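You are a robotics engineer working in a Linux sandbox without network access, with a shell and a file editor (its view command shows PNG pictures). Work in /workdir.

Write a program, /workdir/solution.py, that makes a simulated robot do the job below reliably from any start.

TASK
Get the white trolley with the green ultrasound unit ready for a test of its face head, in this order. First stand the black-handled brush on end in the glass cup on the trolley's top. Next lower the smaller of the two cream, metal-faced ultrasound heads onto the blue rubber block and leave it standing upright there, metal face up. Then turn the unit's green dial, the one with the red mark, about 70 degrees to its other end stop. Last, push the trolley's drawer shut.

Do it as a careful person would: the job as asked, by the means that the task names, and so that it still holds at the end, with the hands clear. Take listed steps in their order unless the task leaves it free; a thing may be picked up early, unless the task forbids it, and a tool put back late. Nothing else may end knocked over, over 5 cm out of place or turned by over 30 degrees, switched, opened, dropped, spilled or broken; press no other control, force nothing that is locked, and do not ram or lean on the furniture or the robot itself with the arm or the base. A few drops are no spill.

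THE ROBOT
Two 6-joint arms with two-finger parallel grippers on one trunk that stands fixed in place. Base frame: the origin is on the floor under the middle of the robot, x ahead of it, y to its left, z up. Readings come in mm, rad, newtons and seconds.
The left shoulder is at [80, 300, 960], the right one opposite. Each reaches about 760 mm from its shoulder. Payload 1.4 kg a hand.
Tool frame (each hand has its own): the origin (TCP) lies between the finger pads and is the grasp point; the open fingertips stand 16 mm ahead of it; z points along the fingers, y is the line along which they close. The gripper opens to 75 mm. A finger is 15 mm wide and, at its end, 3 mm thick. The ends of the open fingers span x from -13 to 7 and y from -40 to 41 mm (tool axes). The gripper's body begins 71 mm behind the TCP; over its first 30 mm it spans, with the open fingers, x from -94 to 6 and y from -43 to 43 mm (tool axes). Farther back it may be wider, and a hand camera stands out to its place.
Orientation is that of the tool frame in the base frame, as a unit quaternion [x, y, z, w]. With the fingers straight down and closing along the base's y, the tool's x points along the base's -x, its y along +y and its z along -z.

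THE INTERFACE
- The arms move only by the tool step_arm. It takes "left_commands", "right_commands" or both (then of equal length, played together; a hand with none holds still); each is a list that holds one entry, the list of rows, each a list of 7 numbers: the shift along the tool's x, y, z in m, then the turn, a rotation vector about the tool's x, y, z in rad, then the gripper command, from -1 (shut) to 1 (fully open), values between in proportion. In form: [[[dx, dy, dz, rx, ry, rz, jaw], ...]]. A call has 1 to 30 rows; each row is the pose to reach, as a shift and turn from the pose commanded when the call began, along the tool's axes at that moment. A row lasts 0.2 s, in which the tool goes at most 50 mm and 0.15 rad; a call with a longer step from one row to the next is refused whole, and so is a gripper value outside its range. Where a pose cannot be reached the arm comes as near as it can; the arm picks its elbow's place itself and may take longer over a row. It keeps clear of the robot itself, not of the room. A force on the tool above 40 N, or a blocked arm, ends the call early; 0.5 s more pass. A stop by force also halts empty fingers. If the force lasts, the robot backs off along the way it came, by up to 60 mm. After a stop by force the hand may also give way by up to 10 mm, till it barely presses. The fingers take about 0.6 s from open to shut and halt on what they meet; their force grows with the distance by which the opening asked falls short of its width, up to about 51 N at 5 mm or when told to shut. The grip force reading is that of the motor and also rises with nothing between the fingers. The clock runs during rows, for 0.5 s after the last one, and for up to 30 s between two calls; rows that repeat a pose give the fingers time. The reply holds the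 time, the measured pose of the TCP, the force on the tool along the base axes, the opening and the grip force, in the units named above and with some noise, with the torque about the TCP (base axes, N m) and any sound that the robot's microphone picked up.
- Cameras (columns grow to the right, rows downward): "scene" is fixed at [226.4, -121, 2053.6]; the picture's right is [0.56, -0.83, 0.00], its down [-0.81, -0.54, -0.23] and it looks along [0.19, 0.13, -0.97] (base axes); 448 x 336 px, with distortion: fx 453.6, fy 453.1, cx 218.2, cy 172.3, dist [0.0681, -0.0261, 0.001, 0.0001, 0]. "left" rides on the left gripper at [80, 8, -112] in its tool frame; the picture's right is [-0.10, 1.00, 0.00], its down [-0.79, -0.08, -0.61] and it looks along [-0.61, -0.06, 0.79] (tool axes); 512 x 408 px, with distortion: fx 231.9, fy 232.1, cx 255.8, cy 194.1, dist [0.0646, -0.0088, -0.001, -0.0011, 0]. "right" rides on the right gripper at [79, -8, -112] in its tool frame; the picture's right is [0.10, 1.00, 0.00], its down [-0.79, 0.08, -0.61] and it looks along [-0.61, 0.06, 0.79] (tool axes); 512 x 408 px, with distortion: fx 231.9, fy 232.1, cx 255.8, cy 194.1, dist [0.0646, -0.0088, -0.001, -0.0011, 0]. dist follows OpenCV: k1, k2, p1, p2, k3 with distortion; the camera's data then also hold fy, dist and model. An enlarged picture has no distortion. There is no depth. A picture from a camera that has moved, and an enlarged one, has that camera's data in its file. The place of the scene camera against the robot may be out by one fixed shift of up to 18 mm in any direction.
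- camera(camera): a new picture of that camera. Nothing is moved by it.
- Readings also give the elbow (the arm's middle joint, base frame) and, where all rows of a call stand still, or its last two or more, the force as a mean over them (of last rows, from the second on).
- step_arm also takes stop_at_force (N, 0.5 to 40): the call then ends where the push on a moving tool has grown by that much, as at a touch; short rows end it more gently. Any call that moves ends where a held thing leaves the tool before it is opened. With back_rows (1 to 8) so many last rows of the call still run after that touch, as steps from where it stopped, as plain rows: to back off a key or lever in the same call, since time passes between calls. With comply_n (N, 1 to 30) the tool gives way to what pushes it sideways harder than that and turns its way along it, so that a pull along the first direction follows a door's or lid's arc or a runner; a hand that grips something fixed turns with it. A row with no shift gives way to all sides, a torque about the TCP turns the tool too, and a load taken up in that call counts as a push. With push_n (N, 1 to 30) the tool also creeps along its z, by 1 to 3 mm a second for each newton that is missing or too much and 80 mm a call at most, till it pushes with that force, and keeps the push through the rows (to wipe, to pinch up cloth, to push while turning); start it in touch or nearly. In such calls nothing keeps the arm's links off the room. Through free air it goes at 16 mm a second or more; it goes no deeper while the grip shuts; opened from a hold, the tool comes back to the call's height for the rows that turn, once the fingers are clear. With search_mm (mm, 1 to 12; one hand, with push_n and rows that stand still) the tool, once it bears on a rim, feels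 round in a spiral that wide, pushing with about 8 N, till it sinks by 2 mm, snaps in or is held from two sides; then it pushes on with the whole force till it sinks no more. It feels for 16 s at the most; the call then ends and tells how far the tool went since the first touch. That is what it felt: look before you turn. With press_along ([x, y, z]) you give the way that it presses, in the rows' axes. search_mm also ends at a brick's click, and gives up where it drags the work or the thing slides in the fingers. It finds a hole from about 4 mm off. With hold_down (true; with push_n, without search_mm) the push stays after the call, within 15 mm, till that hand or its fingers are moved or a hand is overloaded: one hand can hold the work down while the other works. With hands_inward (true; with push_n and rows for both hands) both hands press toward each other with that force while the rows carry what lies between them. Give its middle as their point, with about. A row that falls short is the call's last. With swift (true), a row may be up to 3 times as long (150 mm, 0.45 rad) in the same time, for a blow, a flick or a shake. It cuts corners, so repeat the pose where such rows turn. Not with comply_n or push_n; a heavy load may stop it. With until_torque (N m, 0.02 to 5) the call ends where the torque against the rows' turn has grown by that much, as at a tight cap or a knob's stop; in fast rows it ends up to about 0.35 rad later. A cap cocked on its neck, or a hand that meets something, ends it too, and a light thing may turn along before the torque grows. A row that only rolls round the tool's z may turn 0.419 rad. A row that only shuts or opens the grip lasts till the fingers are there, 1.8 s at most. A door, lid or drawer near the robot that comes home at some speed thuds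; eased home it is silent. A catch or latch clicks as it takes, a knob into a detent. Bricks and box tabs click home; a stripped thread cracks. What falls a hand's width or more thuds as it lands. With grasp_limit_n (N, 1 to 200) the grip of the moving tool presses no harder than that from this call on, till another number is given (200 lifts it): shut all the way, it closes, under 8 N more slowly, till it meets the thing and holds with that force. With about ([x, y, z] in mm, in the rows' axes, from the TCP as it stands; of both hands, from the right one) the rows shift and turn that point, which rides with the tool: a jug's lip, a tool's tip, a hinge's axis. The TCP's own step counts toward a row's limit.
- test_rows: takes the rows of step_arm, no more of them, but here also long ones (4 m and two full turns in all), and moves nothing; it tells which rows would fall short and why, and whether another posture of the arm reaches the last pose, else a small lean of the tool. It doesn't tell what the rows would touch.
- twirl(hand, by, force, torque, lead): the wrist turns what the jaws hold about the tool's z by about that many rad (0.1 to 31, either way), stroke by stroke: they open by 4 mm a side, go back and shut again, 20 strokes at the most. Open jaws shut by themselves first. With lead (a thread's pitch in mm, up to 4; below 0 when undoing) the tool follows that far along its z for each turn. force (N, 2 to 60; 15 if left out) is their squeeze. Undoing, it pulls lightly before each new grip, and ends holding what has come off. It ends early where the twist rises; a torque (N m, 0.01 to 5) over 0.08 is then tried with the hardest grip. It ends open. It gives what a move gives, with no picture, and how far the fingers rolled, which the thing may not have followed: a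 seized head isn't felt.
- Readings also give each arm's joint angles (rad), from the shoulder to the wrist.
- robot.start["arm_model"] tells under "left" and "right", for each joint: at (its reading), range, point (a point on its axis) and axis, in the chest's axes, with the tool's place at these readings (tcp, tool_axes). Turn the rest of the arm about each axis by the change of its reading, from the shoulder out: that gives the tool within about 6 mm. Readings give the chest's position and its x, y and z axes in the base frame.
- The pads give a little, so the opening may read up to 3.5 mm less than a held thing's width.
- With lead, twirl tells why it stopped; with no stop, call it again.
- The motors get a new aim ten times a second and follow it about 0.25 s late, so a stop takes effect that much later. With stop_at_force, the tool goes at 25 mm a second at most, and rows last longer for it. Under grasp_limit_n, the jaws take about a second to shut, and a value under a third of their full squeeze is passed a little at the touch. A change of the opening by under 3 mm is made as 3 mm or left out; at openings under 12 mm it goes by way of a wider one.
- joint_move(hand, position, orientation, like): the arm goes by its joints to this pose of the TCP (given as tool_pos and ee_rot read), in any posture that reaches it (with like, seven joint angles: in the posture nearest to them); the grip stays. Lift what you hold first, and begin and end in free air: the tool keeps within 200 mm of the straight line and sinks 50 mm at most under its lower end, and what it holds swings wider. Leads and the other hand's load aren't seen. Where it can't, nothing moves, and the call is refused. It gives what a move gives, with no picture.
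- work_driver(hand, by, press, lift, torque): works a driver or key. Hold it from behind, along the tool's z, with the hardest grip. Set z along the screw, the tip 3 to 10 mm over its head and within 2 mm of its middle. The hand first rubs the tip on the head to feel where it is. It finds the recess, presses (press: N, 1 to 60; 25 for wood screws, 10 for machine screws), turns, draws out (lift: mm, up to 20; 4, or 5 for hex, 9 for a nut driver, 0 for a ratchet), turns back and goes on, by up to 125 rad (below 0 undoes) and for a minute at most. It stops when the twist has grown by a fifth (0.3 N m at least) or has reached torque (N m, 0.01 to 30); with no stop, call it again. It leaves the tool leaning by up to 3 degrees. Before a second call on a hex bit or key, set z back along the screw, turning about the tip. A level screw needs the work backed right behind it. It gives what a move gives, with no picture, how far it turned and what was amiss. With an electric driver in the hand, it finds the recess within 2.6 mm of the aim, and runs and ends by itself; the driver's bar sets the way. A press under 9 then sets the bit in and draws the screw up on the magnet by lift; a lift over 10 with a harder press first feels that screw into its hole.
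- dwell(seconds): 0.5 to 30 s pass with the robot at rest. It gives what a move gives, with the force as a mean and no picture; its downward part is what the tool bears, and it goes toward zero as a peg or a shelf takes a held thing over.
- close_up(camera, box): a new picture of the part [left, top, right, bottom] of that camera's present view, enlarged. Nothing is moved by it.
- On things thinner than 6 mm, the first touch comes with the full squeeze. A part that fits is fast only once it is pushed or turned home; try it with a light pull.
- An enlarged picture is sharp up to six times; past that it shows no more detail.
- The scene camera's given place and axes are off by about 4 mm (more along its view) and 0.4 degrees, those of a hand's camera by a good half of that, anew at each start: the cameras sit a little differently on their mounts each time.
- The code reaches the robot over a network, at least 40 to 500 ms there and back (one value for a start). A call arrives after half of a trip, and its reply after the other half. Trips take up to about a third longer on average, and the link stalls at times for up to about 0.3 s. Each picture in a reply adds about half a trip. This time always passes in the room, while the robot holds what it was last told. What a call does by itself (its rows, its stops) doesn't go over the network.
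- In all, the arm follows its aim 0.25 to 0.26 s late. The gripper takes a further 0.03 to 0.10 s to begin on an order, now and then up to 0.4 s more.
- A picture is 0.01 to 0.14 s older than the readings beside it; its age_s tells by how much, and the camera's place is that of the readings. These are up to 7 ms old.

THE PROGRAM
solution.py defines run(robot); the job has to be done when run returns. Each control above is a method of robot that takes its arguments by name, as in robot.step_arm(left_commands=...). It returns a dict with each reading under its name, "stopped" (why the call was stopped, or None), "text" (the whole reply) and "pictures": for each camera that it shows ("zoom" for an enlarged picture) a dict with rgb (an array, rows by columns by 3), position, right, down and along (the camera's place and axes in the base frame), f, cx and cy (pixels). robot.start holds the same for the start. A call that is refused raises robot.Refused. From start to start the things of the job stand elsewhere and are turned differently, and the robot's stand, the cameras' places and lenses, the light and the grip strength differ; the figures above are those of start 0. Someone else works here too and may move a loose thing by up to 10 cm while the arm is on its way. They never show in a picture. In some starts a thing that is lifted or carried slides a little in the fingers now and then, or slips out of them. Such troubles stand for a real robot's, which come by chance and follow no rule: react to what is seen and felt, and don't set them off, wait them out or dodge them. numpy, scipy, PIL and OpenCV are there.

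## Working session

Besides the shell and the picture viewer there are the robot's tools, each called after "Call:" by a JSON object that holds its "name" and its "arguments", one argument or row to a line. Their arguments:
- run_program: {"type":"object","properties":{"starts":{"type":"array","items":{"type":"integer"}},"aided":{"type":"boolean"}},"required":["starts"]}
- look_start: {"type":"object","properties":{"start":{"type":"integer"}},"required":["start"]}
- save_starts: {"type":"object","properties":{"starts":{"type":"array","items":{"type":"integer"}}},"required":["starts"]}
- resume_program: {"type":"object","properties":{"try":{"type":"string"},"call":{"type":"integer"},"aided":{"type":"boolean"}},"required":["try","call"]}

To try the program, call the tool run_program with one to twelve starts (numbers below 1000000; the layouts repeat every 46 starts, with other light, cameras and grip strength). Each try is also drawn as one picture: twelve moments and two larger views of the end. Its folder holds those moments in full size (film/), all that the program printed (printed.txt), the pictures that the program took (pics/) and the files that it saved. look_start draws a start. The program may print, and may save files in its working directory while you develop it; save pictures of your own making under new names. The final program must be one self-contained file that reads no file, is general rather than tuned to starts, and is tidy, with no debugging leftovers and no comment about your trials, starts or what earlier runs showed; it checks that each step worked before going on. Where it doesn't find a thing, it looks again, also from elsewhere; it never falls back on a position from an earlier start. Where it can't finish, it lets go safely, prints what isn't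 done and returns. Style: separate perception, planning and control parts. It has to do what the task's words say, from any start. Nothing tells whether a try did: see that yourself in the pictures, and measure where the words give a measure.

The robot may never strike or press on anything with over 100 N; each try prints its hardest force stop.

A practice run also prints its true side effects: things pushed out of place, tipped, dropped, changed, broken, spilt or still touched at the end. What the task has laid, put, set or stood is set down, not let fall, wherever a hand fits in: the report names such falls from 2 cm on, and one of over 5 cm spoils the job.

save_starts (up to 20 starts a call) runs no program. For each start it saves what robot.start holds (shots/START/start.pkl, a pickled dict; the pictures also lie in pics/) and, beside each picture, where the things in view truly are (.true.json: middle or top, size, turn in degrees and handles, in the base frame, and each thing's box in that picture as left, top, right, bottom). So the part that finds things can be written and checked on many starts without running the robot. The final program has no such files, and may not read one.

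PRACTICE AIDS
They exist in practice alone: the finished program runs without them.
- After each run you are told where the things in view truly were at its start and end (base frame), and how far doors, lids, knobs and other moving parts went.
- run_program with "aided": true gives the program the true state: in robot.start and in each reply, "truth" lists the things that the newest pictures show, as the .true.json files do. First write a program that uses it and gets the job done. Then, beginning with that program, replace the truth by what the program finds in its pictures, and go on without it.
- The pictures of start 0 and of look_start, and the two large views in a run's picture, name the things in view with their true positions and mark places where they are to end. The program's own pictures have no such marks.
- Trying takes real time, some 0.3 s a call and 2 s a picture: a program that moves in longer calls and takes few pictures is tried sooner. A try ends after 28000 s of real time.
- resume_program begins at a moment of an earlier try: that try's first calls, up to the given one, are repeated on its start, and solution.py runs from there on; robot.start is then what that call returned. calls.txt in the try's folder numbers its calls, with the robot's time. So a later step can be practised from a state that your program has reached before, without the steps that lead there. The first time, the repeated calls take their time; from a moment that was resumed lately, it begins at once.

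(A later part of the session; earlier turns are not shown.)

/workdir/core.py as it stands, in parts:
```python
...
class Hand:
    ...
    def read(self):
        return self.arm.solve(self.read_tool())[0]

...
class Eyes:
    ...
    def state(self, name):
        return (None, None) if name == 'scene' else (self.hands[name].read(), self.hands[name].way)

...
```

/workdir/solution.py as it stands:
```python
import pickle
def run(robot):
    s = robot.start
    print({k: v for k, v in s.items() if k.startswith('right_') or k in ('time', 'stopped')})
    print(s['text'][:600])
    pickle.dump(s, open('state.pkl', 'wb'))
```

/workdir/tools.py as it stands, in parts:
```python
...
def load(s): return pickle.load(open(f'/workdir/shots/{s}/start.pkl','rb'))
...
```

```bash
cd /workdir && python - <<'EOF'
import pickle
s = pickle.load(open('runs/037_start2032/state.pkl','rb'))
print(s['text'][600:1500])
rec = pickle.load(open('runs/036_start2032/rec.pkl','rb'))
for i,(n,kw,r) in enumerate(rec):
    if 31 <= i <= 42 and n!='close_up': print(i, n, r['right_tool_pos'], r['right_ee_rot'], r['right_joint angles'], r['right_elbow'])
EOF
sed -n '/^class Arm/,/^class Calibration/p' src/2_models.py; sed -n 45,157p src/5_planning.py
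```

```text
4.1, 985.1]
right joints allow a turn about the tool's z of: [0.0, 0.0]
chest position: [-0.2, -0.1, 960.0]
chest axes: [[1.0, 0.0, 0.0], [0.0, 1.0, 0.0], [0.0, 0.0, 1.0]]
31 step_arm [331.5, -345.4, 886.5] [-0.525, 0.793, 0.112, 0.289] [-0.384, -0.065, 0.0, 2.3, 0.738, 0.96, -1.501] [62.9, -301.1, 1222.9]
32 step_arm [566.4, -193.9, 855.7] [0.337, 0.919, 0.202, 0.022] [0.037, 1.021, 0.0, 0.876, 1.042, 1.211, 0.775] [305.0, -291.0, 1097.9]
34 step_arm [570.4, -186.5, 803.8] [0.343, 0.917, 0.203, 0.021] [0.051, 1.091, 0.0, 0.951, 0.89, 1.215, 0.803] [313.9, -287.0, 1082.1]
36 step_arm [573.2, -182.7, 790.0] [0.345, 0.916, 0.204, 0.02] [0.056, 1.126, 0.0, 0.941, 0.864, 1.215, 0.817] [318.1, -285.0, 1074.0]
37 step_arm [576.7, -182.4, 790.3] [0.344, 0.915, 0.207, 0.027] [0.056, 1.126, 0.0, 0.941, 0.848, 1.215, 0.817] [318.1, -285.0, 1074.0]
38 step_arm [576.3, -183.3, 786.7] [0.345, 0.916, 0.205, 0.028] [0.056, 1.129, 0.0, 0.948, 0.838, 1.22, 0.817] [318.1, -284.9, 1072.8]
39 step_arm [575.1, -183.6, 785.6] [0.346, 0.916, 0.202, 0.025] [0.056, 1.133, 0.0, 0.944, 0.845, 1.222, 0.817] [319.1, -285.1, 1072.0]
40 step_arm [568.8, -199.6, 850.1] [0.347, 0.915, 0.202, 0.019] [0.024, 1.037, 0.0, 0.869, 1.037, 1.21, 0.785] [307.0, -294.1, 1094.0]
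41 step_arm [370.0, -22.6, 1021.6] [-0.04, 0.926, -0.012, 0.374] [0.892, 0.188, 0.0, 1.562, 0.843, 2.136, 0.641] [104.1, -245.7, 1219.1]
42 step_arm [499.8, 175.7, 1033.6] [-0.122, 0.804, 0.125, 0.568] [0.941, 0.756, 0.0, 1.037, 0.166, 2.11, 0.274] [178.0, -138.0, 1152.3]
class Arm:
    """Kinematics of one arm in the base frame. Joints: yaw, three pitches, wrist swing, roll."""
    SHOULDER, UPPER, FORE, ELBOW, WRIST, TOOL_X, TOOL_Z = 20., 264., 245., 60., 74.2, 43.8, 166.1
    JOINTS = [0, 1, 3, 4, 5, 6]
    ZERO = np.array([0, 0, 0, 0, np.pi / 2, 0])
    RANGE = np.array([[-2.583, 3.019], [-1.536, 2.059], [0.035, 3.054], [-1.536, 1.536], [0.035, 3.107],
                      [-2.059, 2.059]])
    MASSES = [((0, 0, 130), 1.2), ((-55, 0, 130), 0.9), ((-30, 0, 55), 0.45), ((0, 0, 10), 0.4), ((-40, 0, -85), 0.7)]

    def __init__(self, side):
        self.side = side
        mirror = 1 if side == 'left' else -1
        self.base = np.array([60., 300. * mirror, 960.])
        self.sign = np.array([-mirror, 1, 1, 1, -mirror, -mirror])
        ends = (self.RANGE - self.ZERO[:, None]) * self.sign[:, None]
        self.low, self.high = ends.min(1), ends.max(1)
        self.rest = np.array([22. * mirror, -8, 98, 80, 0, 45 * mirror]) * DEG

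    def links(self, q):
        """Frames of the upper arm, the forearm, the two wrist links and the tool."""
        q = np.moveaxis(np.asarray(q, float), -1, 0)
        upper = shift(*self.base) @ spin(Z, q[0]) @ shift(x=self.SHOULDER) @ spin(Y, q[1])
        fore = upper @ shift(z=self.UPPER) @ spin(Y, q[2])
        wrist = fore @ shift(x=-self.ELBOW, z=self.FORE) @ spin(Y, q[3])
        swing = wrist @ shift(z=self.WRIST) @ spin(X, q[4])
        return [upper, fore, wrist, swing, swing @ spin(Z, q[5]) @ shift(x=self.TOOL_X, z=self.TOOL_Z)]

    def tool(self, q):
        return self.links(q)[-1]

    def balls(self, q, parts, frame=np.eye(4)):
        """Balls fixed to the links, in the base frame or as carried by another."""
        return np.concatenate([carry_balls(frame @ link, part) for link, part in zip(self.links(q), parts)],
                              -2).astype(np.float32)

    def solve(self, tool):
        """Joint angles for tool poses, and how far the elbow is from stretched (negative: out of reach)."""
        turn = tool[..., :3, :3]
        wrist = tool[..., :3, 3] - turn[..., Z] * self.TOOL_Z - turn[..., X] * self.TOOL_X - self.base
        yaw = np.arctan2(wrist[..., Y], wrist[..., X])
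        local = spin(Z, -yaw)[..., :3, :3] @ turn
        pitch = np.arctan2(local[..., X, Z], local[..., Z, Z]) % (2 * np.pi)
        out = length(wrist[..., :2]) - self.SHOULDER - self.WRIST * np.sin(pitch)
        rise = wrist[..., Z] - self.WRIST * np.cos(pitch)
        fore = np.hypot(self.FORE, self.ELBOW)
        cosine = (out ** 2 + rise ** 2 - self.UPPER ** 2 - fore ** 2) / (2 * self.UPPER * fore)
        bend = np.arccos(np.clip(cosine, -1, 1))
        shoulder = np.arctan2(out, rise) - np.arctan2(fore * np.sin(bend), self.UPPER + fore * np.cos(bend))
        elbow = bend + np.arctan2(self.ELBOW, self.FORE)
        q = np.stack([yaw, shoulder, elbow, pitch - shoulder - elbow, -np.arcsin(np.clip(local[..., Y, Z], -1, 1)),
                      np.arctan2(local[..., Y, X], local[..., Y, Y])], -1)
        return q, np.where(cosine > 1, 1 - cosine, bend)

    def weight(self, q):
        """Torque of the arm's own weight on each joint (N m)."""
        links = self.links(q)
        torque = np.zeros(np.shape(q))
        for joint, (link, axis) in enumerate([(0, Y), (1, Y), (2, Y), (3, X), (3, Z)], start=1):
            for frame, (centre, mass) in list(zip(links, self.MASSES))[joint - 1:]:
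                lever = (carry(frame, [centre])[..., 0, :] - links[link][..., :3, 3]) / 1000
                torque[..., joint] += (links[link][..., :3, axis] * np.cross(lever, -9.81 * mass * UP)).sum(-1)
        return torque


LINK_BALLS = [np.array(balls, float) for balls in (
    chain((0, 0, 60), (0, 0, 264), 5, 40),
    chain((0, 0, 0), (-55, 0, 55), 2, 42) + chain((-60, 0, 90), (-60, 0, 245), 6, 37),
    chain((0, 0, 30), (-60, 0, 45), 3, 27) + chain((-45, 0, 72), (-65, 0, 72), 2, 37),
    chain((0, 0, -5), (0, 0, 65), 4, 32))]
PALM_BALLS = np.array([(88, 0, -122, 24)] + chain((0, 0, -122), (60, 0, -122), 4, 9)
                      + [(x, y, -86, 17) for x in (-8, -32, -56, -80) for y in (-28, 0, 28)], float)
ROUGH_BALLS = [part[::2] for part in LINK_BALLS] + [np.array(
    [(88, 0, -122, 24)] + [(x, y, -80, 26) for x in (-12, -72) for y in (-26, 26)]
    + [(-4, y, z, 22) for y in (-24, 24) for z in (-38, -4)], float)]
FINGER_SECTIONS = [(14, 4, (-6, -1, 4)), (7, 6, (-10, -3, 3)), (-2, 9, (-14, 1)), (-14, 12, (-20, 0)),
                   (-28, 16, (-28, -2)), (-44, 20, (-42, -22, -3)), (-62, 24, (-80, -55, -30, -5))]
FINGER_HULL = [(6, 0, 16), (6, 3, 16), (-8, 0, 16), (-8, 3, 16), (7, 0, -72), (7, 26, -68), (-90, 0, -62),
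               (-90, 26, -62), (6, 20, -45)]
PALM_HULL = grid((-94, 8), (-46, 46), (-74, -100))
TRUNK = [[-75, 165, -430, 430, 780, 880, 0], [-100, 50, -60, 60, 0, 2500, 30], [60, 60, 300, 300, 860, 1000, 62],
         [60, 60, -300, -300, 860, 1000, 62], [-3000, 3000, -3000, 3000, 1500, 3000, 0]]
OPEN, FINGERTIP = 75., 16.


def finger_balls(opening):
    return np.array([(x, side * (opening + thick) / 2, z, thick / 2)
                     for side in (-1, 1) for z, thick, xs in FINGER_SECTIONS for x in xs])


def carry_balls(frame, balls):
    centres = carry(frame, balls[:, :3])
    return np.concatenate([centres, np.broadcast_to(balls[:, 3:], centres.shape[:-1] + (1,))], -1)


# ======================================================================================================================
# Models: the trolley and the things on it. Boxes are [x from, x to, y from, y to, z from, z to].
# ======================================================================================================================

TOP = 765.
BOARD = [-277, 277, -13, 379, 747.3, TOP]
UNIT = [-160, 250, 61, 321, 782, 1032.7]
PANEL = [-144.8, 234.5, 59, 61, 815.5, 900.7]
SCREEN = [23.3, 217, 231, 232, 1080, 1179]
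MONITOR = [12, 228, 232, 255, 1069, 1190]
RAILS = [[-298, -283, 0, 364, 798, 822], [283, 298, 0, 364, 798, 822]]
POSTS = [[x, x + 21, y, y + 36, 0, 824] for x in (-301, 280) for y in (-20.5, 348)]
DRAWER_FRONT = np.array([-275.6, 275.6, -21.4, -7.5, 637.5, 744.2])
KNOB, DRAWER_TRAVEL, TRAY = np.array([0, -38.5, 708]), 270., 650.
DIAL = np.array([170, 40.5, 853])
DIAL_RADIUS, DIAL_SWEEP, MARK_HEIGHT = 11., 70 * DEG, 1.4
BUTTONS = [np.array([45, 55.8, 857]), np.array([-95, 55.6, 857])]
SOLIDS = np.array([UNIT, PANEL, BOARD] + RAILS + POSTS + [MONITOR], float)


def drawer_walls(out):
    """The front and the two sides of the drawer when it is that far out."""
    front = DRAWER_FRONT - (0, 0, out, out, 0, 0)
    return np.array([front] + [[x, x + 28, front[2], BOARD[2], *front[4:]] for x in (-276, 248)])


def ground(y):
    """The height that a thing lies at when its middle is that far back: on the trolley's top or in the drawer."""
    return np.where(y > BOARD[2] - 3, TOP, TRAY)


def in_drawer(frame):
    return frame[Z, 3] < DRAWER_FRONT[5]


def lies(frame):
    return abs(frame[Z, Z]) < 0.5


def lathe(tint, profile, weight=1., step=3.):
    """A patch of colour on a surface of revolution about z, from a profile of (height, radius)."""
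    points, normals = [], []
    for (z0, r0), (z1, r1) in zip(profile, profile[1:]):
        rings = max(round(np.hypot(z1 - z0, r1 - r0) / step), 1)
        for t in (np.arange(rings) + .5) / rings:
            radius = r0 + t * (r1 - r0)
            count = max(round(2 * np.pi * radius / step), 1)
            angle = (np.arange(count) + 0.618 * len(points)) * 2 * np.pi / count
            points.append(vectors(radius * np.cos(angle), radius * np.sin(angle), z0 + t * (z1 - z0)))
            normals.append(unit(vectors((z1 - z0) * np.cos(angle), (z1 - z0) * np.sin(angle), r0 - r1)))
    return tint, np.concatenate(points), np.concatenate(normals), weight * step ** 2


def sheet(tint, points, normal, area):
    return tint, points, np.tile(np.array(normal, float), (len(points), 1)), area


class Outline:
    """The edges that a body of revolution shows: its two sides, and rims given as (height, radius, upward lean)."""

    def __init__(self, profile, rims):
        heights, radii = np.array(profile, float).T
        self.z = np.arange(heights[0] + 1.5, heights[-1], 3)
        self.radius = np.interp(self.z, heights, radii)
        self.flare = np.interp(self.z + .5, heights, radii) - np.interp(self.z - .5, heights, radii)
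        angle = np.arange(24) * np.pi / 12
        outward = vectors(np.cos(angle), np.sin(angle), 0)
        self.rim = np.concatenate([outward * radius + z * UP for z, radius, _ in rims])
        self.rim_normal = np.concatenate([outward + lean * UP for _, _, lean in rims])

    def seen_from(self, eyes):
        """Points, tangents and the length of edge that each stands for, for eyes (n x 1 x 3) in the body's frame."""
        cosine = (self.radius + self.flare * (eyes[..., Z] - self.z)) / (length(eyes[..., :2]) + 1e-6)
        parts = []
        for side in (-1, 1):
            angle = np.arctan2(eyes[..., Y], eyes[..., X]) + side * np.arccos(np.clip(cosine, -1, 1))
            outward = vectors(np.cos(angle), np.sin(angle), 0)
            points = outward * self.radius[:, None] + self.z[:, None] * UP
            parts.append((points, outward * self.flare[:, None] + UP,
                          3 * (np.abs(cosine) < 1) * length(unit(eyes - points)[..., :2])))
        rim = np.broadcast_to(self.rim, (len(eyes),) + self.rim.shape)
        front = (self.rim_normal * (eyes - rim)).sum(-1) > 0
        parts.append((rim, unit(np.cross(UP, rim)), front * length(rim[..., :2]) * np.pi / 12))
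        return [np.concatenate(part, 1) for part in zip(*parts)]


Shape = namedtuple('Shape', 'patches outline', defaults=[None])
BRUSH_LENGTH, FERRULE = 175., 128.
HEAD_HEIGHT, CUP_HEIGHT, CUP_FLOOR, BLOCK_HEIGHT = 138., 90., 7., 36.
BRUSH = Shape([lathe('dark', [(1, 3.6), (115, 5)], 1, 2), lathe('gold', [(117, 5.2), (140, 5.2)], 4, 2),
               lathe('hair', [(144, 4), (172, 4)], 1, 2)],
              Outline([(0, 3.6), (115, 5), (140, 5.2)], [(0, 3, -1), (116, 5.2, 0), (140.5, 5.2, 0)]))
HEAD = Shape([lathe('plain', [(4, 13.5), (12, 16.3), (75, 15.4), (106, 23.7), (118, 24)], 0.5, 4),
              lathe('sage', [(119, 25), (130, 25), (130, 22)], 4, 2.5)],
             Outline([(0, 9.5), (4, 13.5), (12, 16.3), (75, 15.4), (106, 23.7), (118, 24.2), (120, 25), (130, 25)],
                     [(0, 9.5, -0.6), (119, 24.7, 0), (130, 24.7, 0.5), (138, 20.5, 3)]))
CUP = Shape([lathe('amber', [(2, 29), (90, 31.5), (90, 0)], 1, 4), lathe('clear', [(0, 39), (5, 35)], 5, 4)],
            Outline([(0, 29), (90, 31.5)], [(0, 29, 0), (90, 31.5, 9)]))
BLOCK_TOP = grid(*[np.arange(-40, 41, 4)] * 2, [BLOCK_HEIGHT])
BLOCK_SIDE = grid([42], np.arange(-36, 37, 4), np.arange(14, 33, 4))
BLOCK = Shape([sheet('blue', BLOCK_TOP[length(BLOCK_TOP[:, :2]) < 52], UP, 16)] + [
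    sheet('blue', carry(spin(Z, a), BLOCK_SIDE), (np.cos(a), np.sin(a), 0), 16) for a in np.arange(4) * np.pi / 2])
DRAWER_KNOB = Shape([lathe('black', [(-7, 14.5), (-2, 14), (0, 10), (0, 0)], 1, 2),
                     sheet('pale', grid(np.r_[-60:-33:4, 36:61:4], np.arange(-20, 21, 4), [-17]), UP, 4),
                     sheet('pale', grid(np.arange(-60, 61, 4), [36], (-28, -24, -20)), (0, 1, 0), 6)])
BALLS = {'brush': np.array(chain((0, 0, 5), (0, 0, 169), 12, 6)),
         'head': np.array(chain((0, 0, 15), (0, 0, 85), 4, 18) + [(0, 0, 105, 23), (0, 0, 121, 25)])}
NO_BALLS = np.zeros((0, 4))


class Planner:
    """Reach, clearance and routes of one arm, in true joint angles and the trolley's frame."""

    def __init__(self, arm, calibration, room, other, opening, load=NO_BALLS):
        self.arm, self.calibration, self.trolley = arm, calibration, calibration.trolley(arm.side)
        self.room, self.other, self.opening, self.loaded = room, other, opening, len(load) > 0
        offsets = calibration.offsets(arm.side)
        self.low, self.high = arm.low + np.maximum(offsets, 0) + 0.04, arm.high + np.minimum(offsets, 0) - 0.04
        self.least_bend = 0.18 + max(offsets[2], 0)
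        self.names = np.array([name for name, solids in room.items() for _ in solids])
        self.solids = np.array([solid for solids in room.values() for solid in solids], np.float32)
        x, y, z = calibration.mounts['scene'][:3, 3]
        self.trunk = np.array(TRUNK + [post(x, y, z - 100, z + 500, 90)], np.float32)
        fingers = finger_balls(opening)
        self.balls = LINK_BALLS + [np.concatenate([PALM_BALLS, fingers, load])]
        self.contact = np.r_[np.zeros(sum(map(len, LINK_BALLS)) + len(PALM_BALLS), bool),
                             (fingers[:, Z] > -35) & (not self.loaded), np.ones(len(load), bool)]

    def without(self, name, load=NO_BALLS):
        room = {key: solids for key, solids in self.room.items() if name not in key}
        return Planner(self.arm, self.calibration, room, self.other, self.opening, load)

    def holding(self, name, held):
        """The planner for when this thing is in the hand, at that pose in the tool's frame."""
        return self.without(name, carry_balls(held, BALLS[name]))

    def tools(self, q):
        return inverse(self.trolley) @ self.arm.tool(q)

    def joints(self, tools):
        """Joint angles for tool poses, and how much (rad) is left to the nearest limit."""
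        q, bend = self.arm.solve(self.trolley @ tools)
        return q, np.minimum(np.minimum(q - self.low, self.high - q).min(-1), (bend - self.least_bend) / 2)

    def clearance(self, q, touching=()):
        """The least gap to anything; the load, or else the fingertips, may meet what is named as touching."""
        balls = self.arm.balls(q, self.balls, inverse(self.trolley))
        gaps = solid_gaps(balls[..., :3], self.solids) - balls[..., 3:]
        gaps[..., np.outer(self.contact, np.isin(self.names, touching))] = 1e3
        return np.minimum(gaps.min((-1, -2)), np.minimum(self.own_clearance(q, 0), self.own_clearance(q, 1)))

    def own_clearance(self, q, as_read):
        """The least gap to the robot itself, either truly or as the robot reckons it from its readings."""
        balls, others = (arm.balls(angles - self.calibration.offsets(arm.side), ROUGH_BALLS) if as_read
                         else arm.balls(angles, ROUGH_BALLS, self.calibration.base(arm.side))
                         for arm, angles in ((self.arm, q), self.other))
        upper, fore, hand = len(ROUGH_BALLS[0]), len(ROUGH_BALLS[1]), len(ROUGH_BALLS[-1])
        trunk = solid_gaps(balls[..., upper:, :3], self.trunk) - balls[..., upper:, 3:]
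        return np.min([trunk.min((-1, -2)), ball_gaps(balls[..., upper:, :], others.reshape(-1, 4)) - 10,
                       ball_gaps(balls[..., -hand:, :], balls[..., :upper + fore, :]) + 25], 0)

    def best(self, paths, costs, least, ample, touching=()):
        """The cheapest of many tool paths that can be reached and stay clear; tight ones cost more."""
        q, spare = self.joints(paths)
        spare = np.where((np.abs(np.diff(q, axis=1)) < 0.7).all((1, 2)), spare.min(1), -1)
        costs = costs + 12 * np.maximum(0.15 - spare, 0)
        order, plan = np.argsort(np.where(spare > 0, costs, np.inf))[:min((spare > 0).sum(), 2400)], None
        for first in range(0, len(order), 60):
            batch = order[first:first + 60]
            if plan and costs[batch[0]] >= plan.cost:
                break
            clear = self.clearance(q[batch], touching).min(1)
            total = np.where(clear > least, costs[batch] + 3 * ramp(clear, ample, least) ** 2, np.inf)
            k = total.argmin()
            if total[k] < (plan.cost if plan else np.inf):
                plan = Plan(total[k], batch[k], paths[batch[k]], q[batch[k]], clear[k])
        return plan

    def route(self, start, goal, margin, rng):
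        """Joint waypoints from start to goal that keep the margin, except close to tight ends; None if none."""
        ends, way = np.array([start, goal]), None
        room = np.minimum(self.clearance(ends), margin) - 4

        def free(q):
            return self.clearance(q) > np.minimum((room + 40 * length(q[:, None] - ends)).min(1), margin)

        def passable(a, b):
            q = np.linspace(a, b, int(np.abs(b - a).sum() / 0.04) + 2)
            return free(q[::6]).all() and free(q).all()

        def usable(nodes, count):
            nodes = np.clip(nodes, self.low + 0.02, self.high - 0.02)
            reached, spare = self.joints(self.tools(nodes))
            nodes = nodes[(spare > 0) & (np.abs(reached - nodes).max(1) < 1e-3)]
            return nodes[free(nodes)][:count]

        if passable(start, goal):
            return ends
        rounds = 3
        for spread in (.1, .2, .08, .5, .35, .15):
            guide = ends if way is None else way
            away = self.tools(ends)[np.arange(80) % 2] @ shift(z=-rng.uniform(0, 280, 80))
            away = usable(self.joints(shift(*rng.normal((0, 0, 30), 150 * spread, (80, 3)).T) @ away)[0], 30)
            pool = np.r_[guide, away] if way is None else guide
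            first = rng.integers(len(pool) - 1, size=200)
            between = pool[first] + rng.uniform(size=(200, 1)) * (pool[first + 1] - pool[first])
            nodes = np.r_[ends, guide[1:-1], away, usable(between + rng.normal(0, spread, between.shape), 35)]
            a, b = np.triu_indices(len(nodes), 1)
            middles, costs = (nodes[a] + nodes[b]) / 2, np.zeros((len(nodes),) * 2)
            costs[a, b] = np.where(free(middles), self.effort(nodes[b] - nodes[a], middles), 0)
            found = shortest_way(nodes, costs + costs.T, passable)
            way, rounds = (way, rounds) if found is None else (found, rounds - 1)
            if not rounds:
                break
        return way

    def effort(self, changes, middles):
        """The cost of legs of a route. A load is best kept low and over the trolley."""
        x, y, z = self.tools(middles)[:, :3, 3].T
        exposed = (np.maximum(z - 950, 0) + np.maximum(-y - 90, 0) + np.maximum(np.abs(x) - 270, 0)) / 100
        return length(changes * [1.5, 1.5, 1.2, .8, .8, .5]) * (1 + exposed * (1 if self.loaded else 0.1)) + 0.3
```

```bash
cd /workdir && sed -n 230,385p src/5_planning.py; sed -n '/^def find_held/,/^def /p' src/4_things.py; ls runs/035_start2032/pics | grep png | tail -5; python - <<'EOF'
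import pickle
s = pickle.load(open('runs/037_start2032/state.pkl','rb'))
print([t for t in s['truth'] if 'brush' in t['name']])
EOF
```

```text
HOVER, WIDE_OPEN = 27., 205.


def overhang(name, frame):
    """How far a lying thing has to go toward the front to be out from under the unit or the trolley's top."""
    x, y, _, radius = carry_balls(frame, BALLS[name]).T
    edge = BOARD[2] if in_drawer(frame) else np.where(x > UNIT[0] - radius, PANEL[2], np.inf)
    return max((y + radius + 4 - edge).max(), 0)


def squared(brush, tool):
    """A lying brush as it is turned by fingertips that shut on it askew."""
    tip, ridge = carry(tool, [FINGERTIP * UP])[0], np.cross(UP, tool[:3, Y])
    turn = np.arctan(np.cross(brush[:3, Z], ridge)[Z] / (brush[:3, Z] @ ridge))
    return pose(place=tip) @ spin(Z, turn) @ pose(place=-tip) @ brush


def plan_brush_pick(planner, brush, along, tilt, flip, skew=0.):
    """Down onto a lying brush, that far from the handle's end and with the fingers tilted toward that end.

    The poses between the first and the last cover both the way down and the way out with the brush."""
    lean, spot = np.arange(-45, 46, 5) * DEG, carry(brush, [(0, 0, along)])[0]
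    brush = pose(place=spot) @ spin(Z, skew) @ pose(place=-spot) @ brush
    axis = facing(spot, brush[:3, Z], -UP) @ spin(Z, lean)
    hand = spin(Y, np.pi / 2 + tilt) @ spin(Z, flip) @ shift(x=1, z=-FINGERTIP)
    lowest = carry(axis @ hand, grid((-8, 6), (-8, 8), [FINGERTIP]))[..., Z].min(1)
    grasps = axis @ shift(x=(lowest - axis[:, Z, 3] + 5) / np.cos(lean)) @ hand
    above = pose(place=150 * UP if in_drawer(brush) else 70 * unit(UP - grasps[:, :3, Z])) @ grasps
    down = slide(above, grasps, 6 if in_drawer(brush) else 3)
    paths = np.concatenate([down[:, :-1], shift(y=-overhang('brush', brush)) @ down, down[:, -1:]], 1)
    costs = (lean / (14 * DEG)) ** 2 + (tilt / (35 * DEG)) ** 2 + (skew / (15 * DEG)) ** 2
    return planner.without('brush').best(paths, costs, 4, 20, ('tray',) if in_drawer(brush) else ('board', 'drawer'))


def plan_brush_drag(planner, brush):
    """Shut fingertips onto a brush that lies hard by the unit or under its edge, toward the front with it, and up."""
    planner, body = planner.without('brush'), carry(brush, BALLS['brush'][:, :3])
    around = planner.without('board').without('unit').without('drawer').solids
    drags = vectors((0, 35, -35, 70, -70), min(14 - body[:, Y].mean(), -20), 0)
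    swept = body[:, None, None] + drags * np.linspace(.2, 1, 5)[:, None, None]
    drag = drags[np.minimum(solid_gaps(swept, around).min((0, 1, 3)), 14).argmax()]
    along, lean, swing, roll = grid(np.arange(10, 161, 15), np.arange(30, 71, 10) * DEG, np.arange(-50, 51, 10) * DEG,
                                    np.arange(0, 360, 20) * DEG).T
    spots = carry(brush, vectors(0, 0, along))
    behind = np.minimum(UNIT[2] - 12 + 16 * lean * np.cos(roll) ** 4 - spots[:, Y], 6)
    on = pose(place=spots + vectors(0, behind, 7)) @ spin(Z, swing) @ spin(X, np.pi + lean) @ spin(Z, roll)
    on = on @ shift(x=1, z=-FINGERTIP)
    off = pose(place=drag) @ on
    paths = np.stack([shift(y=-55, z=45) @ on, shift(y=-8, z=9) @ on, on, off, shift(y=-5, z=45) @ off], 1)
    costs = ((along - 90) / 60) ** 2 + (swing / (30 * DEG)) ** 2 + ((lean - 50 * DEG) / (25 * DEG)) ** 2
    costs += ((6 - behind) / 3) ** 2 + 1e3 * (behind < -3) + ramp(off[:, Y, 3], -15, -35) * 5 + 8 * np.sin(roll) ** 2
    plan = planner.best(paths, costs, 3, 15, ('board', 'unit', 'drawer'))
    return plan if plan and plan.cost < 1e3 else None


def plan_brush_place(planner, cup, held, bristles_down, now=None):
    """Down into the cup, to where the brush leans away from the block, then the hand back."""
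    planner, held = planner.holding('brush', held), held @ brush_end(bristles_down)
    azimuth, lean, roll = grid(np.arange(0, 181, 30), (6, 13, 20), np.arange(0, 360, 15)).T * DEG
    turn = spin(Z, azimuth) @ spin(Y, lean) @ spin(Z, roll)
    foot = cup @ spin(Z, azimuth) @ shift(x=-45 * np.tan(lean), z=CUP_FLOOR + 3)
    above = cup @ shift(z=CUP_HEIGHT + 30) @ turn @ inverse(held)
    inside = pose(place=foot[:, :3, 3]) @ turn @ inverse(held)
    paths = np.concatenate([slide(above, inside, 3), (inside @ shift(z=-60))[:, None]], 1)
    costs = ((azimuth - np.pi / 2) / (80 * DEG)) ** 2 + ((lean - 12 * DEG) / (10 * DEG)) ** 2
    if now is not None:
        costs += length(planner.joints(above)[0] - now)
    return planner.best(paths, costs, 4, 20, ('cup', 'board', 'block'))


def plan_brush(planners, brush, cup, bristles_down):
    """The arm and its way to pick up the brush, such that it can then be put into the cup."""
    heights, skews = ((108, 124, 140, 152, 160), (0, -15, 15, -28, 28)) if bristles_down else ((108, 124), [0])
    options = []
    for planner in planners:
        for along, tilt, flip, skew in grid(heights, np.arange(0, 61, 10) * DEG, (0, np.pi), np.radians(skews)):
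            grip = (BRUSH_LENGTH - along, -tilt) if bristles_down else (along, tilt)
            pick = plan_brush_pick(planner, brush, *grip, flip, skew)
            awkward, rival = 6 * bristles_down + (max(along - 124, 0) / 20) ** 2, cheapest(options)
            if pick and not (rival and rival.cost < pick.cost + awkward):
                held = inverse(pick.tools[-1]) @ squared(brush, pick.tools[-1])
                place = plan_brush_place(planner, cup, held, bristles_down)
                options.append(place and Move(pick.cost + place.cost + awkward, planner.arm.side, pick, place))
    return cheapest(options)


def plan_brush_shift(planners, brush, cup):
    """A move of the brush to another spot on the ledge; its cost includes the way on from there into the cup."""
    room, options = planners[0].without('brush').without('board').without('drawer'), []
    spots = [lying_brush(x, 8, yaw) for x, yaw in grid(np.arange(-20, 141, 40), (0, np.pi))]
    spots = [spot for spot in spots if solid_gaps(carry(spot, BALLS['brush'][:, :3]), room.solids).min() > 25]
    onward = [(plan_brush(planners, spot, cup, False), spot) for spot in spots]
    for planner in planners:
        for grip in grid((55, 85, 115), np.arange(-30, 31, 15) * DEG, (0, np.pi)):
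            pick = plan_brush_pick(planner, brush, *grip)
            for then, spot in onward:
                place = pick and then and plan_brush_pick(planner, spot, *grip)
                if place:
                    cost = 1 + pick.cost + length(place.joints[0] - pick.joints[0]) + place.cost / 3 + then.cost
                    options.append(Move(cost, planner.arm.side, pick, place))
    return cheapest(options)


def plan_head_carry(planner, head, block, held):
    """The upright head up, round the unit's corner, over the block and down on it, then the hand back."""
    turn = np.arange(-90, 91, 15) * DEG
    start, goal = carry(head, [100 * UP])[0] - 100 * UP, block[:3, 3] + BLOCK_HEIGHT * UP
    if start[X] > UNIT[0] - 25:
        start[Y] = min(start[Y], PANEL[2] - 38)
    corner = np.array([min(start[X], UNIT[0] - 45), start[Y]])
    high = max(start[Z], goal[Z] + HOVER)
    stops = [(start, 0), ((*start[:2], high), 0), ((*corner, high), .5), ((*goal[:2], high), 1), (goal, 1)]
    yaw = np.arctan2(head[Y, X], head[X, X])
    paths = np.stack([shift(*place) @ spin(Z, yaw + turn * part) @ inverse(held) for place, part in stops], 1)
    paths = np.concatenate([paths, paths[:, -1:] @ shift(z=-75)], 1)
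    return planner.holding('head', held).best(paths, (turn / (70 * DEG)) ** 2, 3, 20, ('board', 'block'))


def plan_head_place(planner, block, held, now=None):
    """The same for a head that comes by some other way to over the block, turned as suits best."""
    starts = block @ shift(z=BLOCK_HEIGHT + HOVER) @ spin(Z, np.arange(0, 360, 15) * DEG)
    plans = filter(None, (plan_head_carry(planner, start, block, held) for start in starts))
    return min(plans, key=lambda plan: plan.cost + (0 if now is None else length(plan.joints[0] - now)), default=None)


def head_grips(fallen):
    """Tool poses in the head's frame, and their costs. It stands best held by the collar, with the camera under the
    hand, where it sees the whole head. Lying, it is taken by the neck."""
    azimuth, pitch, flip = grid(np.arange(0, 360, 10 if fallen else 15), np.arange(5 if fallen else 35, 76, 10),
                                (0, 180)).T * DEG
    grips = shift(z=68 if fallen else 122) @ spin(Z, azimuth) @ spin(Y, np.pi / 2 + pitch) @ spin(Z, flip)
    if fallen:
        return grips @ shift(x=3, z=-6), ((pitch - 25 * DEG) / (25 * DEG)) ** 2
    return grips @ shift(x=8, z=4), ((pitch - 55 * DEG) / (25 * DEG)) ** 2 + 4 * (grips[:, Z, X] > 0)


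def plan_head(planners, head, block):
    """The arm and its way to take the head such that it can then be set on the block; if fallen, it is stood up."""
    grips, costs = head_grips(lies(head))
    grasps, touching, options = head @ grips, ('head',), []
    paths = slide(grasps @ shift(z=-85), grasps, 3)
    if lies(head):
        above = (TOP + 85 - head[Z, 3]) * UP - 25 * grasps[:, :3, Z]
        paths, costs = slide(pose(place=above) @ grasps, grasps, 6), costs + (grasps[:, Z, Y] / 0.3) ** 2
        touching += ('tray' if in_drawer(head) else 'board',)
    for planner in planners:
        untried = costs.copy()
        for _ in range(30 if lies(head) else 8):
            pick = planner.without('margin').best(paths, untried, 4, 20, touching)
            if not pick or pick.cost > 1e3:
                break
            untried[pick.index], held = 1e3, inverse(grips[pick.index])
            place = plan_head_place(planner, block, held) if lies(head) else plan_head_carry(planner, head, block, held)
            options.append(place and Move(pick.cost + place.cost, planner.arm.side, pick, place))
    return cheapest(options)

def find_held(views, shape, tool, held, rng):
    """A thing between the fingers, which may have pivoted on the pads and slid along them, mainly downward."""
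    def place(aside, across, down, turn):
        return tool @ plumb @ shift(aside, across, down) @ plumb.T @ shift(z=8) @ spin(Y, turn) @ shift(z=-8) @ held

    def reluctance(aside, across, down, turn):
        return 5 * aside ** 2 + 12 * across ** 2 + 8 * np.abs(down) + 12 * np.abs(turn) / DEG

    plumb = spin(Y, np.arctan2(-tool[Z, X], -tool[Z, Z]))
    candidates = grid(np.arange(-8, 9, 4), [0], np.arange(-16, 41, 4), np.arange(-30, 31, 3) * DEG)
    return Match(views, shape, place, candidates, (3, 1, 3, 2 * DEG), rng, reluctance=reluctance)


def find_standing_brush(views, cup, bristles_down, rng):
040_zoom.png
044_zoom.png
047_zoom.png
058_zoom.png
059_zoom.png
[{'name': 'mask brush', 'centre': [512.0, -165.0, 783.0], 'size': [175.0, 17.0, 11.0], 'yaw': -44.0, 'tilt': 34, 'foot_top_z': [756.0, 811.0]}]
```

```bash
cd /workdir && ls runs/035_start2032/pics | grep png | tr '\n' ' '; python - <<'EOF'
from PIL import Image
ims=[Image.open(f'/workdir/runs/035_start2032/pics/{n}_zoom.png').convert('RGB') for n in ('047','058','059')]
print([i.size for i in ims])
W=sum(i.size[0] for i in ims); H=max(i.size[1] for i in ims)
o=Image.new('RGB',(W,H)); x=0
for i in ims: o.paste(i,(x,0)); x+=i.size[0]
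o.thumbnail((1500,1500)); o.save('/tmp/v.png')
EOF
```

```text
000_left.png 000_right.png 000_scene.png 003_zoom.png 005_zoom.png 012_zoom.png 015_zoom.png 018_zoom.png 022_zoom.png 025_zoom.png 028_zoom.png 029_zoom.png 031_zoom.png 032_zoom.png 035_zoom.png 036_zoom.png 037_zoom.png 038_zoom.png 039_zoom.png 040_zoom.png 044_zoom.png 047_zoom.png 058_zoom.png 059_zoom.png [(512, 410), (512, 410), (448, 333)]
```

View /tmp/v.png

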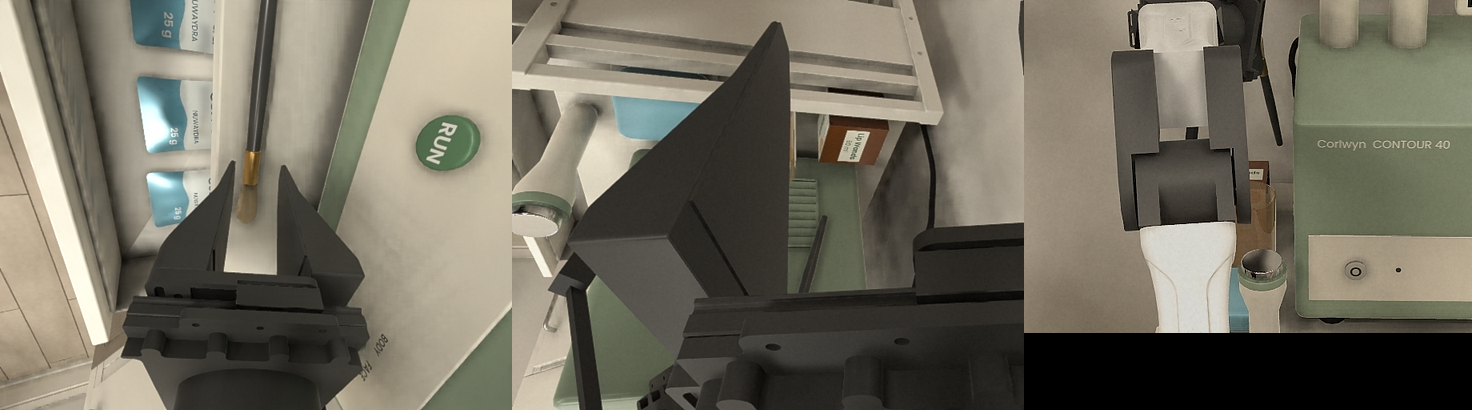

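```bash
cd /workdir && python - <<'EOF'
import glob,re,os
seen={}
starts=set()
for f in sorted(glob.glob('runs/*/log.txt')):
    d=os.path.dirname(f); src=open(d+'/solution.py').read() if os.path.exists(d+'/solution.py') else ''
    if '_MODES' in src: continue
    L=open(f).read().splitlines()
    tr=[(i,l) for i,l in enumerate(L) if 'TRUE mask brush' in l]
    if not tr: continue
    st=int(d.split('start')[1]); starts.add(st)
    P=[tuple(map(int,re.findall(r'-?\d+',l.split('brush')[1])[:4])) for i,l in tr]
    for a,b in list(zip(P,P[1:]))[:1]:
        if abs(a[2]-770)<2 and abs(b[2]-770)<2 and (a[0]-b[0])**2+(a[1]-b[1])**2>400: seen.setdefault(st,set()).add((a,b))
print(len(starts))
for k,v in sorted(seen.items()): print(k,v)
EOF
cat inject.py | head -70; cat e6.py
```

```text
75
7 {((22, 6, 770, 193), (-2, 70, 770, 191))}
24 {((-10, 11, 770, 6), (83, 33, 770, 6))}
47 {((128, 13, 770, -13), (190, 26, 770, -13))}
152 {((119, 10, 770, 179), (174, 64, 770, 178))}
160 {((47, 11, 770, 0), (113, 14, 770, 0))}
161 {((-40, 6, 770, -4), (24, 28, 770, -4))}
168 {((-45, 4, 770, 176), (43, 45, 770, 176))}
172 {((59, 14, 770, 165), (40, 62, 770, 164))}
174 {((82, 16, 770, 6), (128, 45, 770, 6))}
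183 {((47, 11, 770, 0), (124, 39, 770, 2))}
202 {((-21, 26, 770, 172), (66, 19, 770, 171))}
# ---------------- dev only: self-made mishaps, to test the recoveries
_done = set()
def _once(k):
    if k in _done or k not in _MODES: return False
    _done.add(k); _log('INJECT', k); return True
def _let_go(job, hand):
    hand.grip(min(hand.width() + 20, 75)); hand.line(hand.tool() @ shift(z=-25), .3); hand.grip(0); job.check_hold(hand)
_pb = Job.pinch_brush
def _pinch(job, hand, pick):
    _pb(job, hand, pick)
    if _once('drawer'):
        b = hand.tool() @ hand.hold.pose @ shift(z=87)
        hand.line(shift(y=-60 - b[Y, 3]) @ hand.tool(), .3); _let_go(job, hand)
    if _once('carry'):
        hand.line(shift(z=40, y=15) @ hand.tool(), .3); _let_go(job, hand)
Job.pinch_brush = _pinch
_tb = Job.take_brush
def _take(job):
    if _once('under'):
        b = job.locate('brush')
        plan, hand = job.choose('brush', [plan_brush_drag(p, b) for p in job.planners(0)])
        job.start_on(hand, plan, 0); hand.line(plan.tools[1], .25, 2)
        dy = 60 - carry(b, [(0, 0, 87)])[0, Y]
        hand.line(shift(y=-25) @ plan.tools[2], .2); hand.line(shift(y=-25, z=-11) @ plan.tools[2], .2)
        hand.line(shift(y=dy - 11, z=-11) @ plan.tools[2], .12); hand.line(plan.tools[0], .3)
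    return _tb(job)
Job.take_brush = _take
_hp = Job.head_path
_cnt = [0]
def _head_path(job, hand):
    _cnt[0] += 1
    if _cnt[0] == 2 and _once('head'): _let_go(job, hand)
    if _cnt[0] == 2 and _once('topple'):
        h = hand.tool() @ hand.hold.pose
        goal = shift(h[0, 3] + 10, 18, 775) @ spin(Y, 24 * DEG) @ pose(h[:3, :3]) @ inverse(hand.hold.pose)
        hand.line(goal, .3); _let_go(job, hand)
    return _hp(job, hand)
Job.head_path = _head_path
_gr = Job.grasp
def _grasp(job, hand, name, tools, opening):
    if name == 'head' and _once('slide'): hand.line(shift(z=21) @ tools[-1], .2, 2.5)
    return _gr(job, hand, name, tools, opening)
Job.grasp = _grasp
_pb2 = Job.pinch_brush
def _pinch2(job, hand, pick):
    _pb2(job, hand, pick)
    if _once('far'):
        p = job.planner(hand, BRUSH_OPENING).without('brush')
        for dx, dy in ((90, 0), (70, 0), (70, -12), (50, 0), (50, -12), (30, -12)):
            path = shift(x=dx, y=dy) @ pick.tools
            if p.best(path[None], np.zeros(1), 4, 20, ('board', 'drawer')):
                job.put_down(hand, path); raise Setback('test: put further off by %d' % dx)
Job.pinch_brush = _pinch2
if 'end' in _MODES:
    _pbp = plan_brush_pick
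    def plan_brush_pick(planner, brush, along, tilt, flip, skew=0.):
        return _pbp(planner, brush, along, tilt, flip, skew) if along < 25 and tilt < -45 * DEG and (skew > .4 or brush[Y, Z] > .2) else None
def _exp(job):
    hand = job.hands['right']; b = job.locate('brush')
    for e in (21, 30, 13):
        x, swing, roll = grid(np.arange(-110, 111, 20), np.arange(-20, 21, 10) * DEG, (0, np.pi)).T
        on = shift(x, 58, 779) @ spin(Z, swing) @ spin(X, np.pi + (90 - e) * DEG) @ spin(Z, roll) @ shift(x=1, z=-FINGERTIP)
        paths = np.stack([shift(y=-55, z=45) @ on, shift(y=-15, z=4) @ on, on], 1)
        plans = [p.best(paths, swing ** 2 * 30, 1, 10, ('board', 'unit', 'drawer')) for p in job.planners(0)]
        if not any(plans): _log('EXP none', e); continue
        plan, hand = job.choose('gap', plans)
        job.start_on(hand, plan, 0); hand.line(plan.tools[1], .2, 2); hand.line(plan.tools[2], .1, 1)
        for y in range(64, 96, 5):
            hand.line(shift(y=y - 58, z=1) @ plan.tools[2], .08)
            T = hand.tool(); _log('EXP', e, hand.side, y, carry(T, [(-1, 0, FINGERTIP)])[0], 'pitch %.1f' % (np.arcsin(-T[2, 2]) / DEG), np.array(hand.readings[hand.side + '_wrist_force']))
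            if hand.force() > 16: break
        hand.line(plan.tools[1::-1], .15)
    raise Trouble('test over')
Job.stand_brush = _exp
```

```bash
cd /workdir && sed -n 370,442p src/7_job.py; sed -n '/^class Match/,/^def /p' src/4_things.py; cat replay.py
```

```text
            self.widen_drawer('the head is out of reach')
            return self.take_head()
        if not move:
            raise Setback('the head is out of reach')
        hand = self.hands[move.side]
        tools = self.close_in(hand, 'head', move.pick, opening, 42)
        hand.line(tools[-1], 0.25, 2.5)
        self.grasp(hand, 'head', tools, opening)
        return hand

    def head_path(self, hand):
        """The held head's way onto the block. If none sets out from where it is, it is brought over the block first."""
        _, held, _, opening = hand.hold
        planner, head, block = self.planner(hand, opening), hand.tool() @ held, self.things['block']
        place = None if lies(head) else plan_head_carry(planner, head, block, held)
        if not place:
            self.rest(self.other(hand))
            place = plan_head_place(self.planner(hand, opening), block, held, hand.joints())
            if not place:
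                self.put_back(hand)
                raise Setback('the head, as it was held, could not go onto the block')
            self.travel(hand, place.joints[0], 0.4)
        return place

    def review_head(self, hand):
        """Looks at the block and the held head; returns how far the head is off and how much it leans."""
        middle = self.middle('block') + 90 * UP
        views = self.eyes.views(middle, 130, [self.other(hand).side]) + self.eyes.views(middle, 170, [hand.side])
        self.review_hold(hand, views)
        if not self.confirm('block', views):
            self.locate('block')
        head = hand.tool() @ hand.hold.pose
        return length((head - self.things['block'])[:2, 3]), np.arccos(min(head[Z, Z], 1))

    def set_head(self):
        if self.has_arrived('head', self.hands['left']):
            return
        hand = self.holder('head') or self.take_head()
        hand.line(self.head_path(hand).tools[1], 0.25)
        self.review_hold(hand, self.eyes.views(carry(hand.tool() @ hand.hold.pose, [70 * UP])[0], 170, [hand.side]))
        for first in (True, False, False, False, False, False):
            place = self.head_path(hand)
            hand.line(place.tools[1], 0.25, 4)
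            self.delivered.add('head')
            hand.line(place.tools[2 if first else 3:4], 0.3, 2.5)
            if first:
                self.take_post(self.other(hand), self.middle('block') + np.outer((0, 70, 150), UP), 'head',
                               place.joints[3:], along=hand.tool()[:3, Y])
            off, lean = self.review_head(hand)
            if off < 10 and lean < 2.5 * DEG:
                down = shift(z=TOP + BLOCK_HEIGHT - (hand.tool() @ hand.hold.pose)[Z, 3]) @ hand.tool()
                for handed_over in (0, WEIGHTS['head']):
                    hand.line(shift(z=-2) @ down, 0.12, force=-handed_over * UP)
                off, lean = self.review_head(hand)
                if off < 18 and lean < 3.5 * DEG:
                    break
        else:
            raise Setback('the head could not be brought upright over the block')
        self.release(hand)
        if not self.has_arrived('head', hand):
            raise Setback('the head is not standing on the block')

    def head_stands(self, hand):
        def finder(views, rng):
            return find_head(views, rng, z=TOP + BLOCK_HEIGHT)

        match = self.inspect('head', finder, [self.middle('block') + 100 * UP], 150, *LOOKS['head'][1:3], hand)
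        if match:
            self.things['head'] = match.pose
        return match is not None and length((match.pose - self.things['block'])[:2, 3]) < 32

    # ---- the dial and the drawer

class Match:
    """The pose of a shape that best explains some views, out of a family of poses.

    With near, the search sets out from that pose alone. Reluctance tells how much more evidence a pose needs."""

    def __init__(self, views, shape, place, candidates, steps, rng, near=None, reluctance=lambda *values: 0):
        def evidence(values, most):
            parts = np.array_split(values, len(values) * (most + 400) // 400000 + 1)
            found = [weights @ [view.evidence(shape, place(*part.T), most) for view in views] for part in parts]
            return np.concatenate(found) - reluctance(*values.T)

        bounds = candidates.min(0) - np.multiply(steps, 3), candidates.max(0) + np.multiply(steps, 3)
        if near is not None:
            apart = length(carry(place(*candidates.T) - near, [0 * UP, 100 * UP])).max(1)
            candidates = candidates[apart < apart.min() + 16]
        middle = place(*candidates.T)[:, :3, 3].mean(0)
        weights = np.array([1 / (1 + (length(view.eye - middle) / 350) ** 2) for view in views])
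        scores, results = evidence(candidates, 250), []
        while len(results) < 3 and scores.max() > -np.inf:
            values = candidates[scores.argmax()]
            scores[(np.abs(candidates - values) < 3.5 * np.array(steps)).all(1)] = -np.inf
            spread = np.diag(np.square(steps, dtype=float))
            for _ in range(2 + 2 * len(steps)):
                tries = np.clip(rng.multivariate_normal(values, spread, 30 * len(steps) + 10), *bounds)
                better = tries[np.argsort(-evidence(tries, 1000))[:2 * len(steps) + 3]] - values
                values, spread = values + better.mean(0), 0.3 * spread + 0.7 * better.T @ better / len(better)
            results.append((evidence(values[None], 5000)[0], values))
        self.score, self.values = max(results, key=lambda result: result[0])
        self.pose = place(*self.values)
        sums = np.array([view.compare(shape.patches, self.pose[None], 5000)[..., 0] for view in views])
        tints = np.array([patch[0] for patch in shape.patches])
        front, shown, right = np.stack([sums[:, tints == name, :3].sum(1) for name in dict.fromkeys(tints)], 1).T
        self.shown = (shown / (front + 1e-6)).max(1)
        self.fit = right @ weights / (shown @ weights + 1e-6)
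        if shape.outline:
            shown, sharp = np.array([view.trace(shape.outline, self.pose[None])[:, 0] for view in views]).T
            self.shown = np.r_[self.shown, shown.max() / 400]
            self.fit = np.r_[self.fit, sharp @ weights / (shown @ weights + 1e-6)]

    def sure(self, shown, fit):
        """Whether enough of each tint and of the outline is in view, and enough of that looks right."""
        return bool((self.shown >= shown).all() and (self.fit >= fit).all())


def standing(x, y, yaw=0., z=TOP):
"""Replays a recorded run through core.py's perception: yields (call index, camera name, Picture, camera pose)."""
import pickle, sys
from core import *
from tools import montage
class Fake:
    def __init__(s,start): s.start=start
def replay(path, upto=10**9):
    rec=pickle.load(open(path+'/rec.pkl','rb')); readings=dict(rec[0][2]); robot=Fake(rec[0][2])
    hands={s:Hand(robot,s,readings) for s in('left','right')}; S={}
    def screens():
        b=[post(*p[:2],p[2]-h/2,p[2]+h/2,0,r)[:6] for p,r,h in S.get('t',{}).values()]
        return np.reshape(b,(-1,6))
    def note(rep):
        for t in rep.get('truth') or []:
            if t['name']=='white trolley drawer' and 'F' not in S:
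                v=-unit(t['axis']); S['F']=pose(np.stack([[v[1],-v[0],0],v,UP],1),np.r_[np.array(t['centre'][:2])+v[:2]*(t['now']-100),0])
        for t in rep.get('truth') or []:
            z={'face ultrasound head':(20,138),'test block':(42,36),'stick cup':(26,90)}.get(t['name'])
            if z and 'F' in S: S.setdefault('t',{})[t['name']]=(carry(inverse(S['F']),[t['centre']])[0],*z)
    note(rec[0][2]); eyes=Eyes(robot,hands,screens,np.random.default_rng(0)); eyes.hands=hands
    last={}; 
    for k,(n,kw,rep) in enumerate(rec[1:upto+1],1):
        note(rep)
        if n!='close_up':
            before={s:h.read() for s,h in hands.items()}; readings.update(rep)
            for s,h in hands.items():
                if s+'_commands' in kw or kw.get('hand')==s: h.way=np.clip(h.way+(h.read()-before[s])/(0.1*DEG),-1,1); h.moves+=1
            continue
        name=kw['camera']; p=Picture(rep['pictures']['zoom']); p.rgb=rep['pictures']['zoom']['rgb']
        if eyes.calibration is None:
            f=[]
            for t in guess_trolley(p):
                eyes.use(t); p.cover[:]=1e4; f.append((eyes.fit('scene',p)[1],eyes.calibration.trolley()))
            eyes.use(max(f,key=lambda e:e[0])[1]); continue
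        mv=0 if name=='scene' else hands[name].moves
        if last.get(name,[None])[0]!=mv: cam=eyes.fit(name,p)[0]; last[name]=(mv,cam); v=View(p,cam,eyes.white.get(name)); eyes.white[name]=v.white
        else: cam=last[name][1]; eyes.mask(name,p,cam); v=View(p,cam,eyes.white[name])
        yield k,name,v,eyes
def edges_on(v):
    p=v.picture; im=p.rgb.copy(); e=Edges(p,p.pose); off,clear,shown=e.offsets(3)
    for px,o,c,s in zip(e.pixels,off,clear,shown):
        if s: cv2.circle(im,px.round().astype(int).tolist(),1,(0,255,0) if c>.1 and abs(o)<1.2 else (255,0,0),-1)
    return im
def shape_on(im,v,shape,T,col=(255,0,255)):
    for name,pts,nor,a in shape:
        px,d=v.picture.project(carry(T,pts[::3]))
        for q in px[(d>20)&(np.abs(px).max(1)<3000)].round().astype(int):
            if 0<=q[0]<im.shape[1] and 0<=q[1]<im.shape[0]: im[q[1],q[0]]=col
    return im
if __name__=='__main__':
    want=list(map(int,sys.argv[2:])); ims=[]
    for k,name,v,eyes in replay(sys.argv[1],max(want)):
        if k in want: ims.append(edges_on(v))
    montage(ims,min(len(ims),3),'/workdir/view.png')
```

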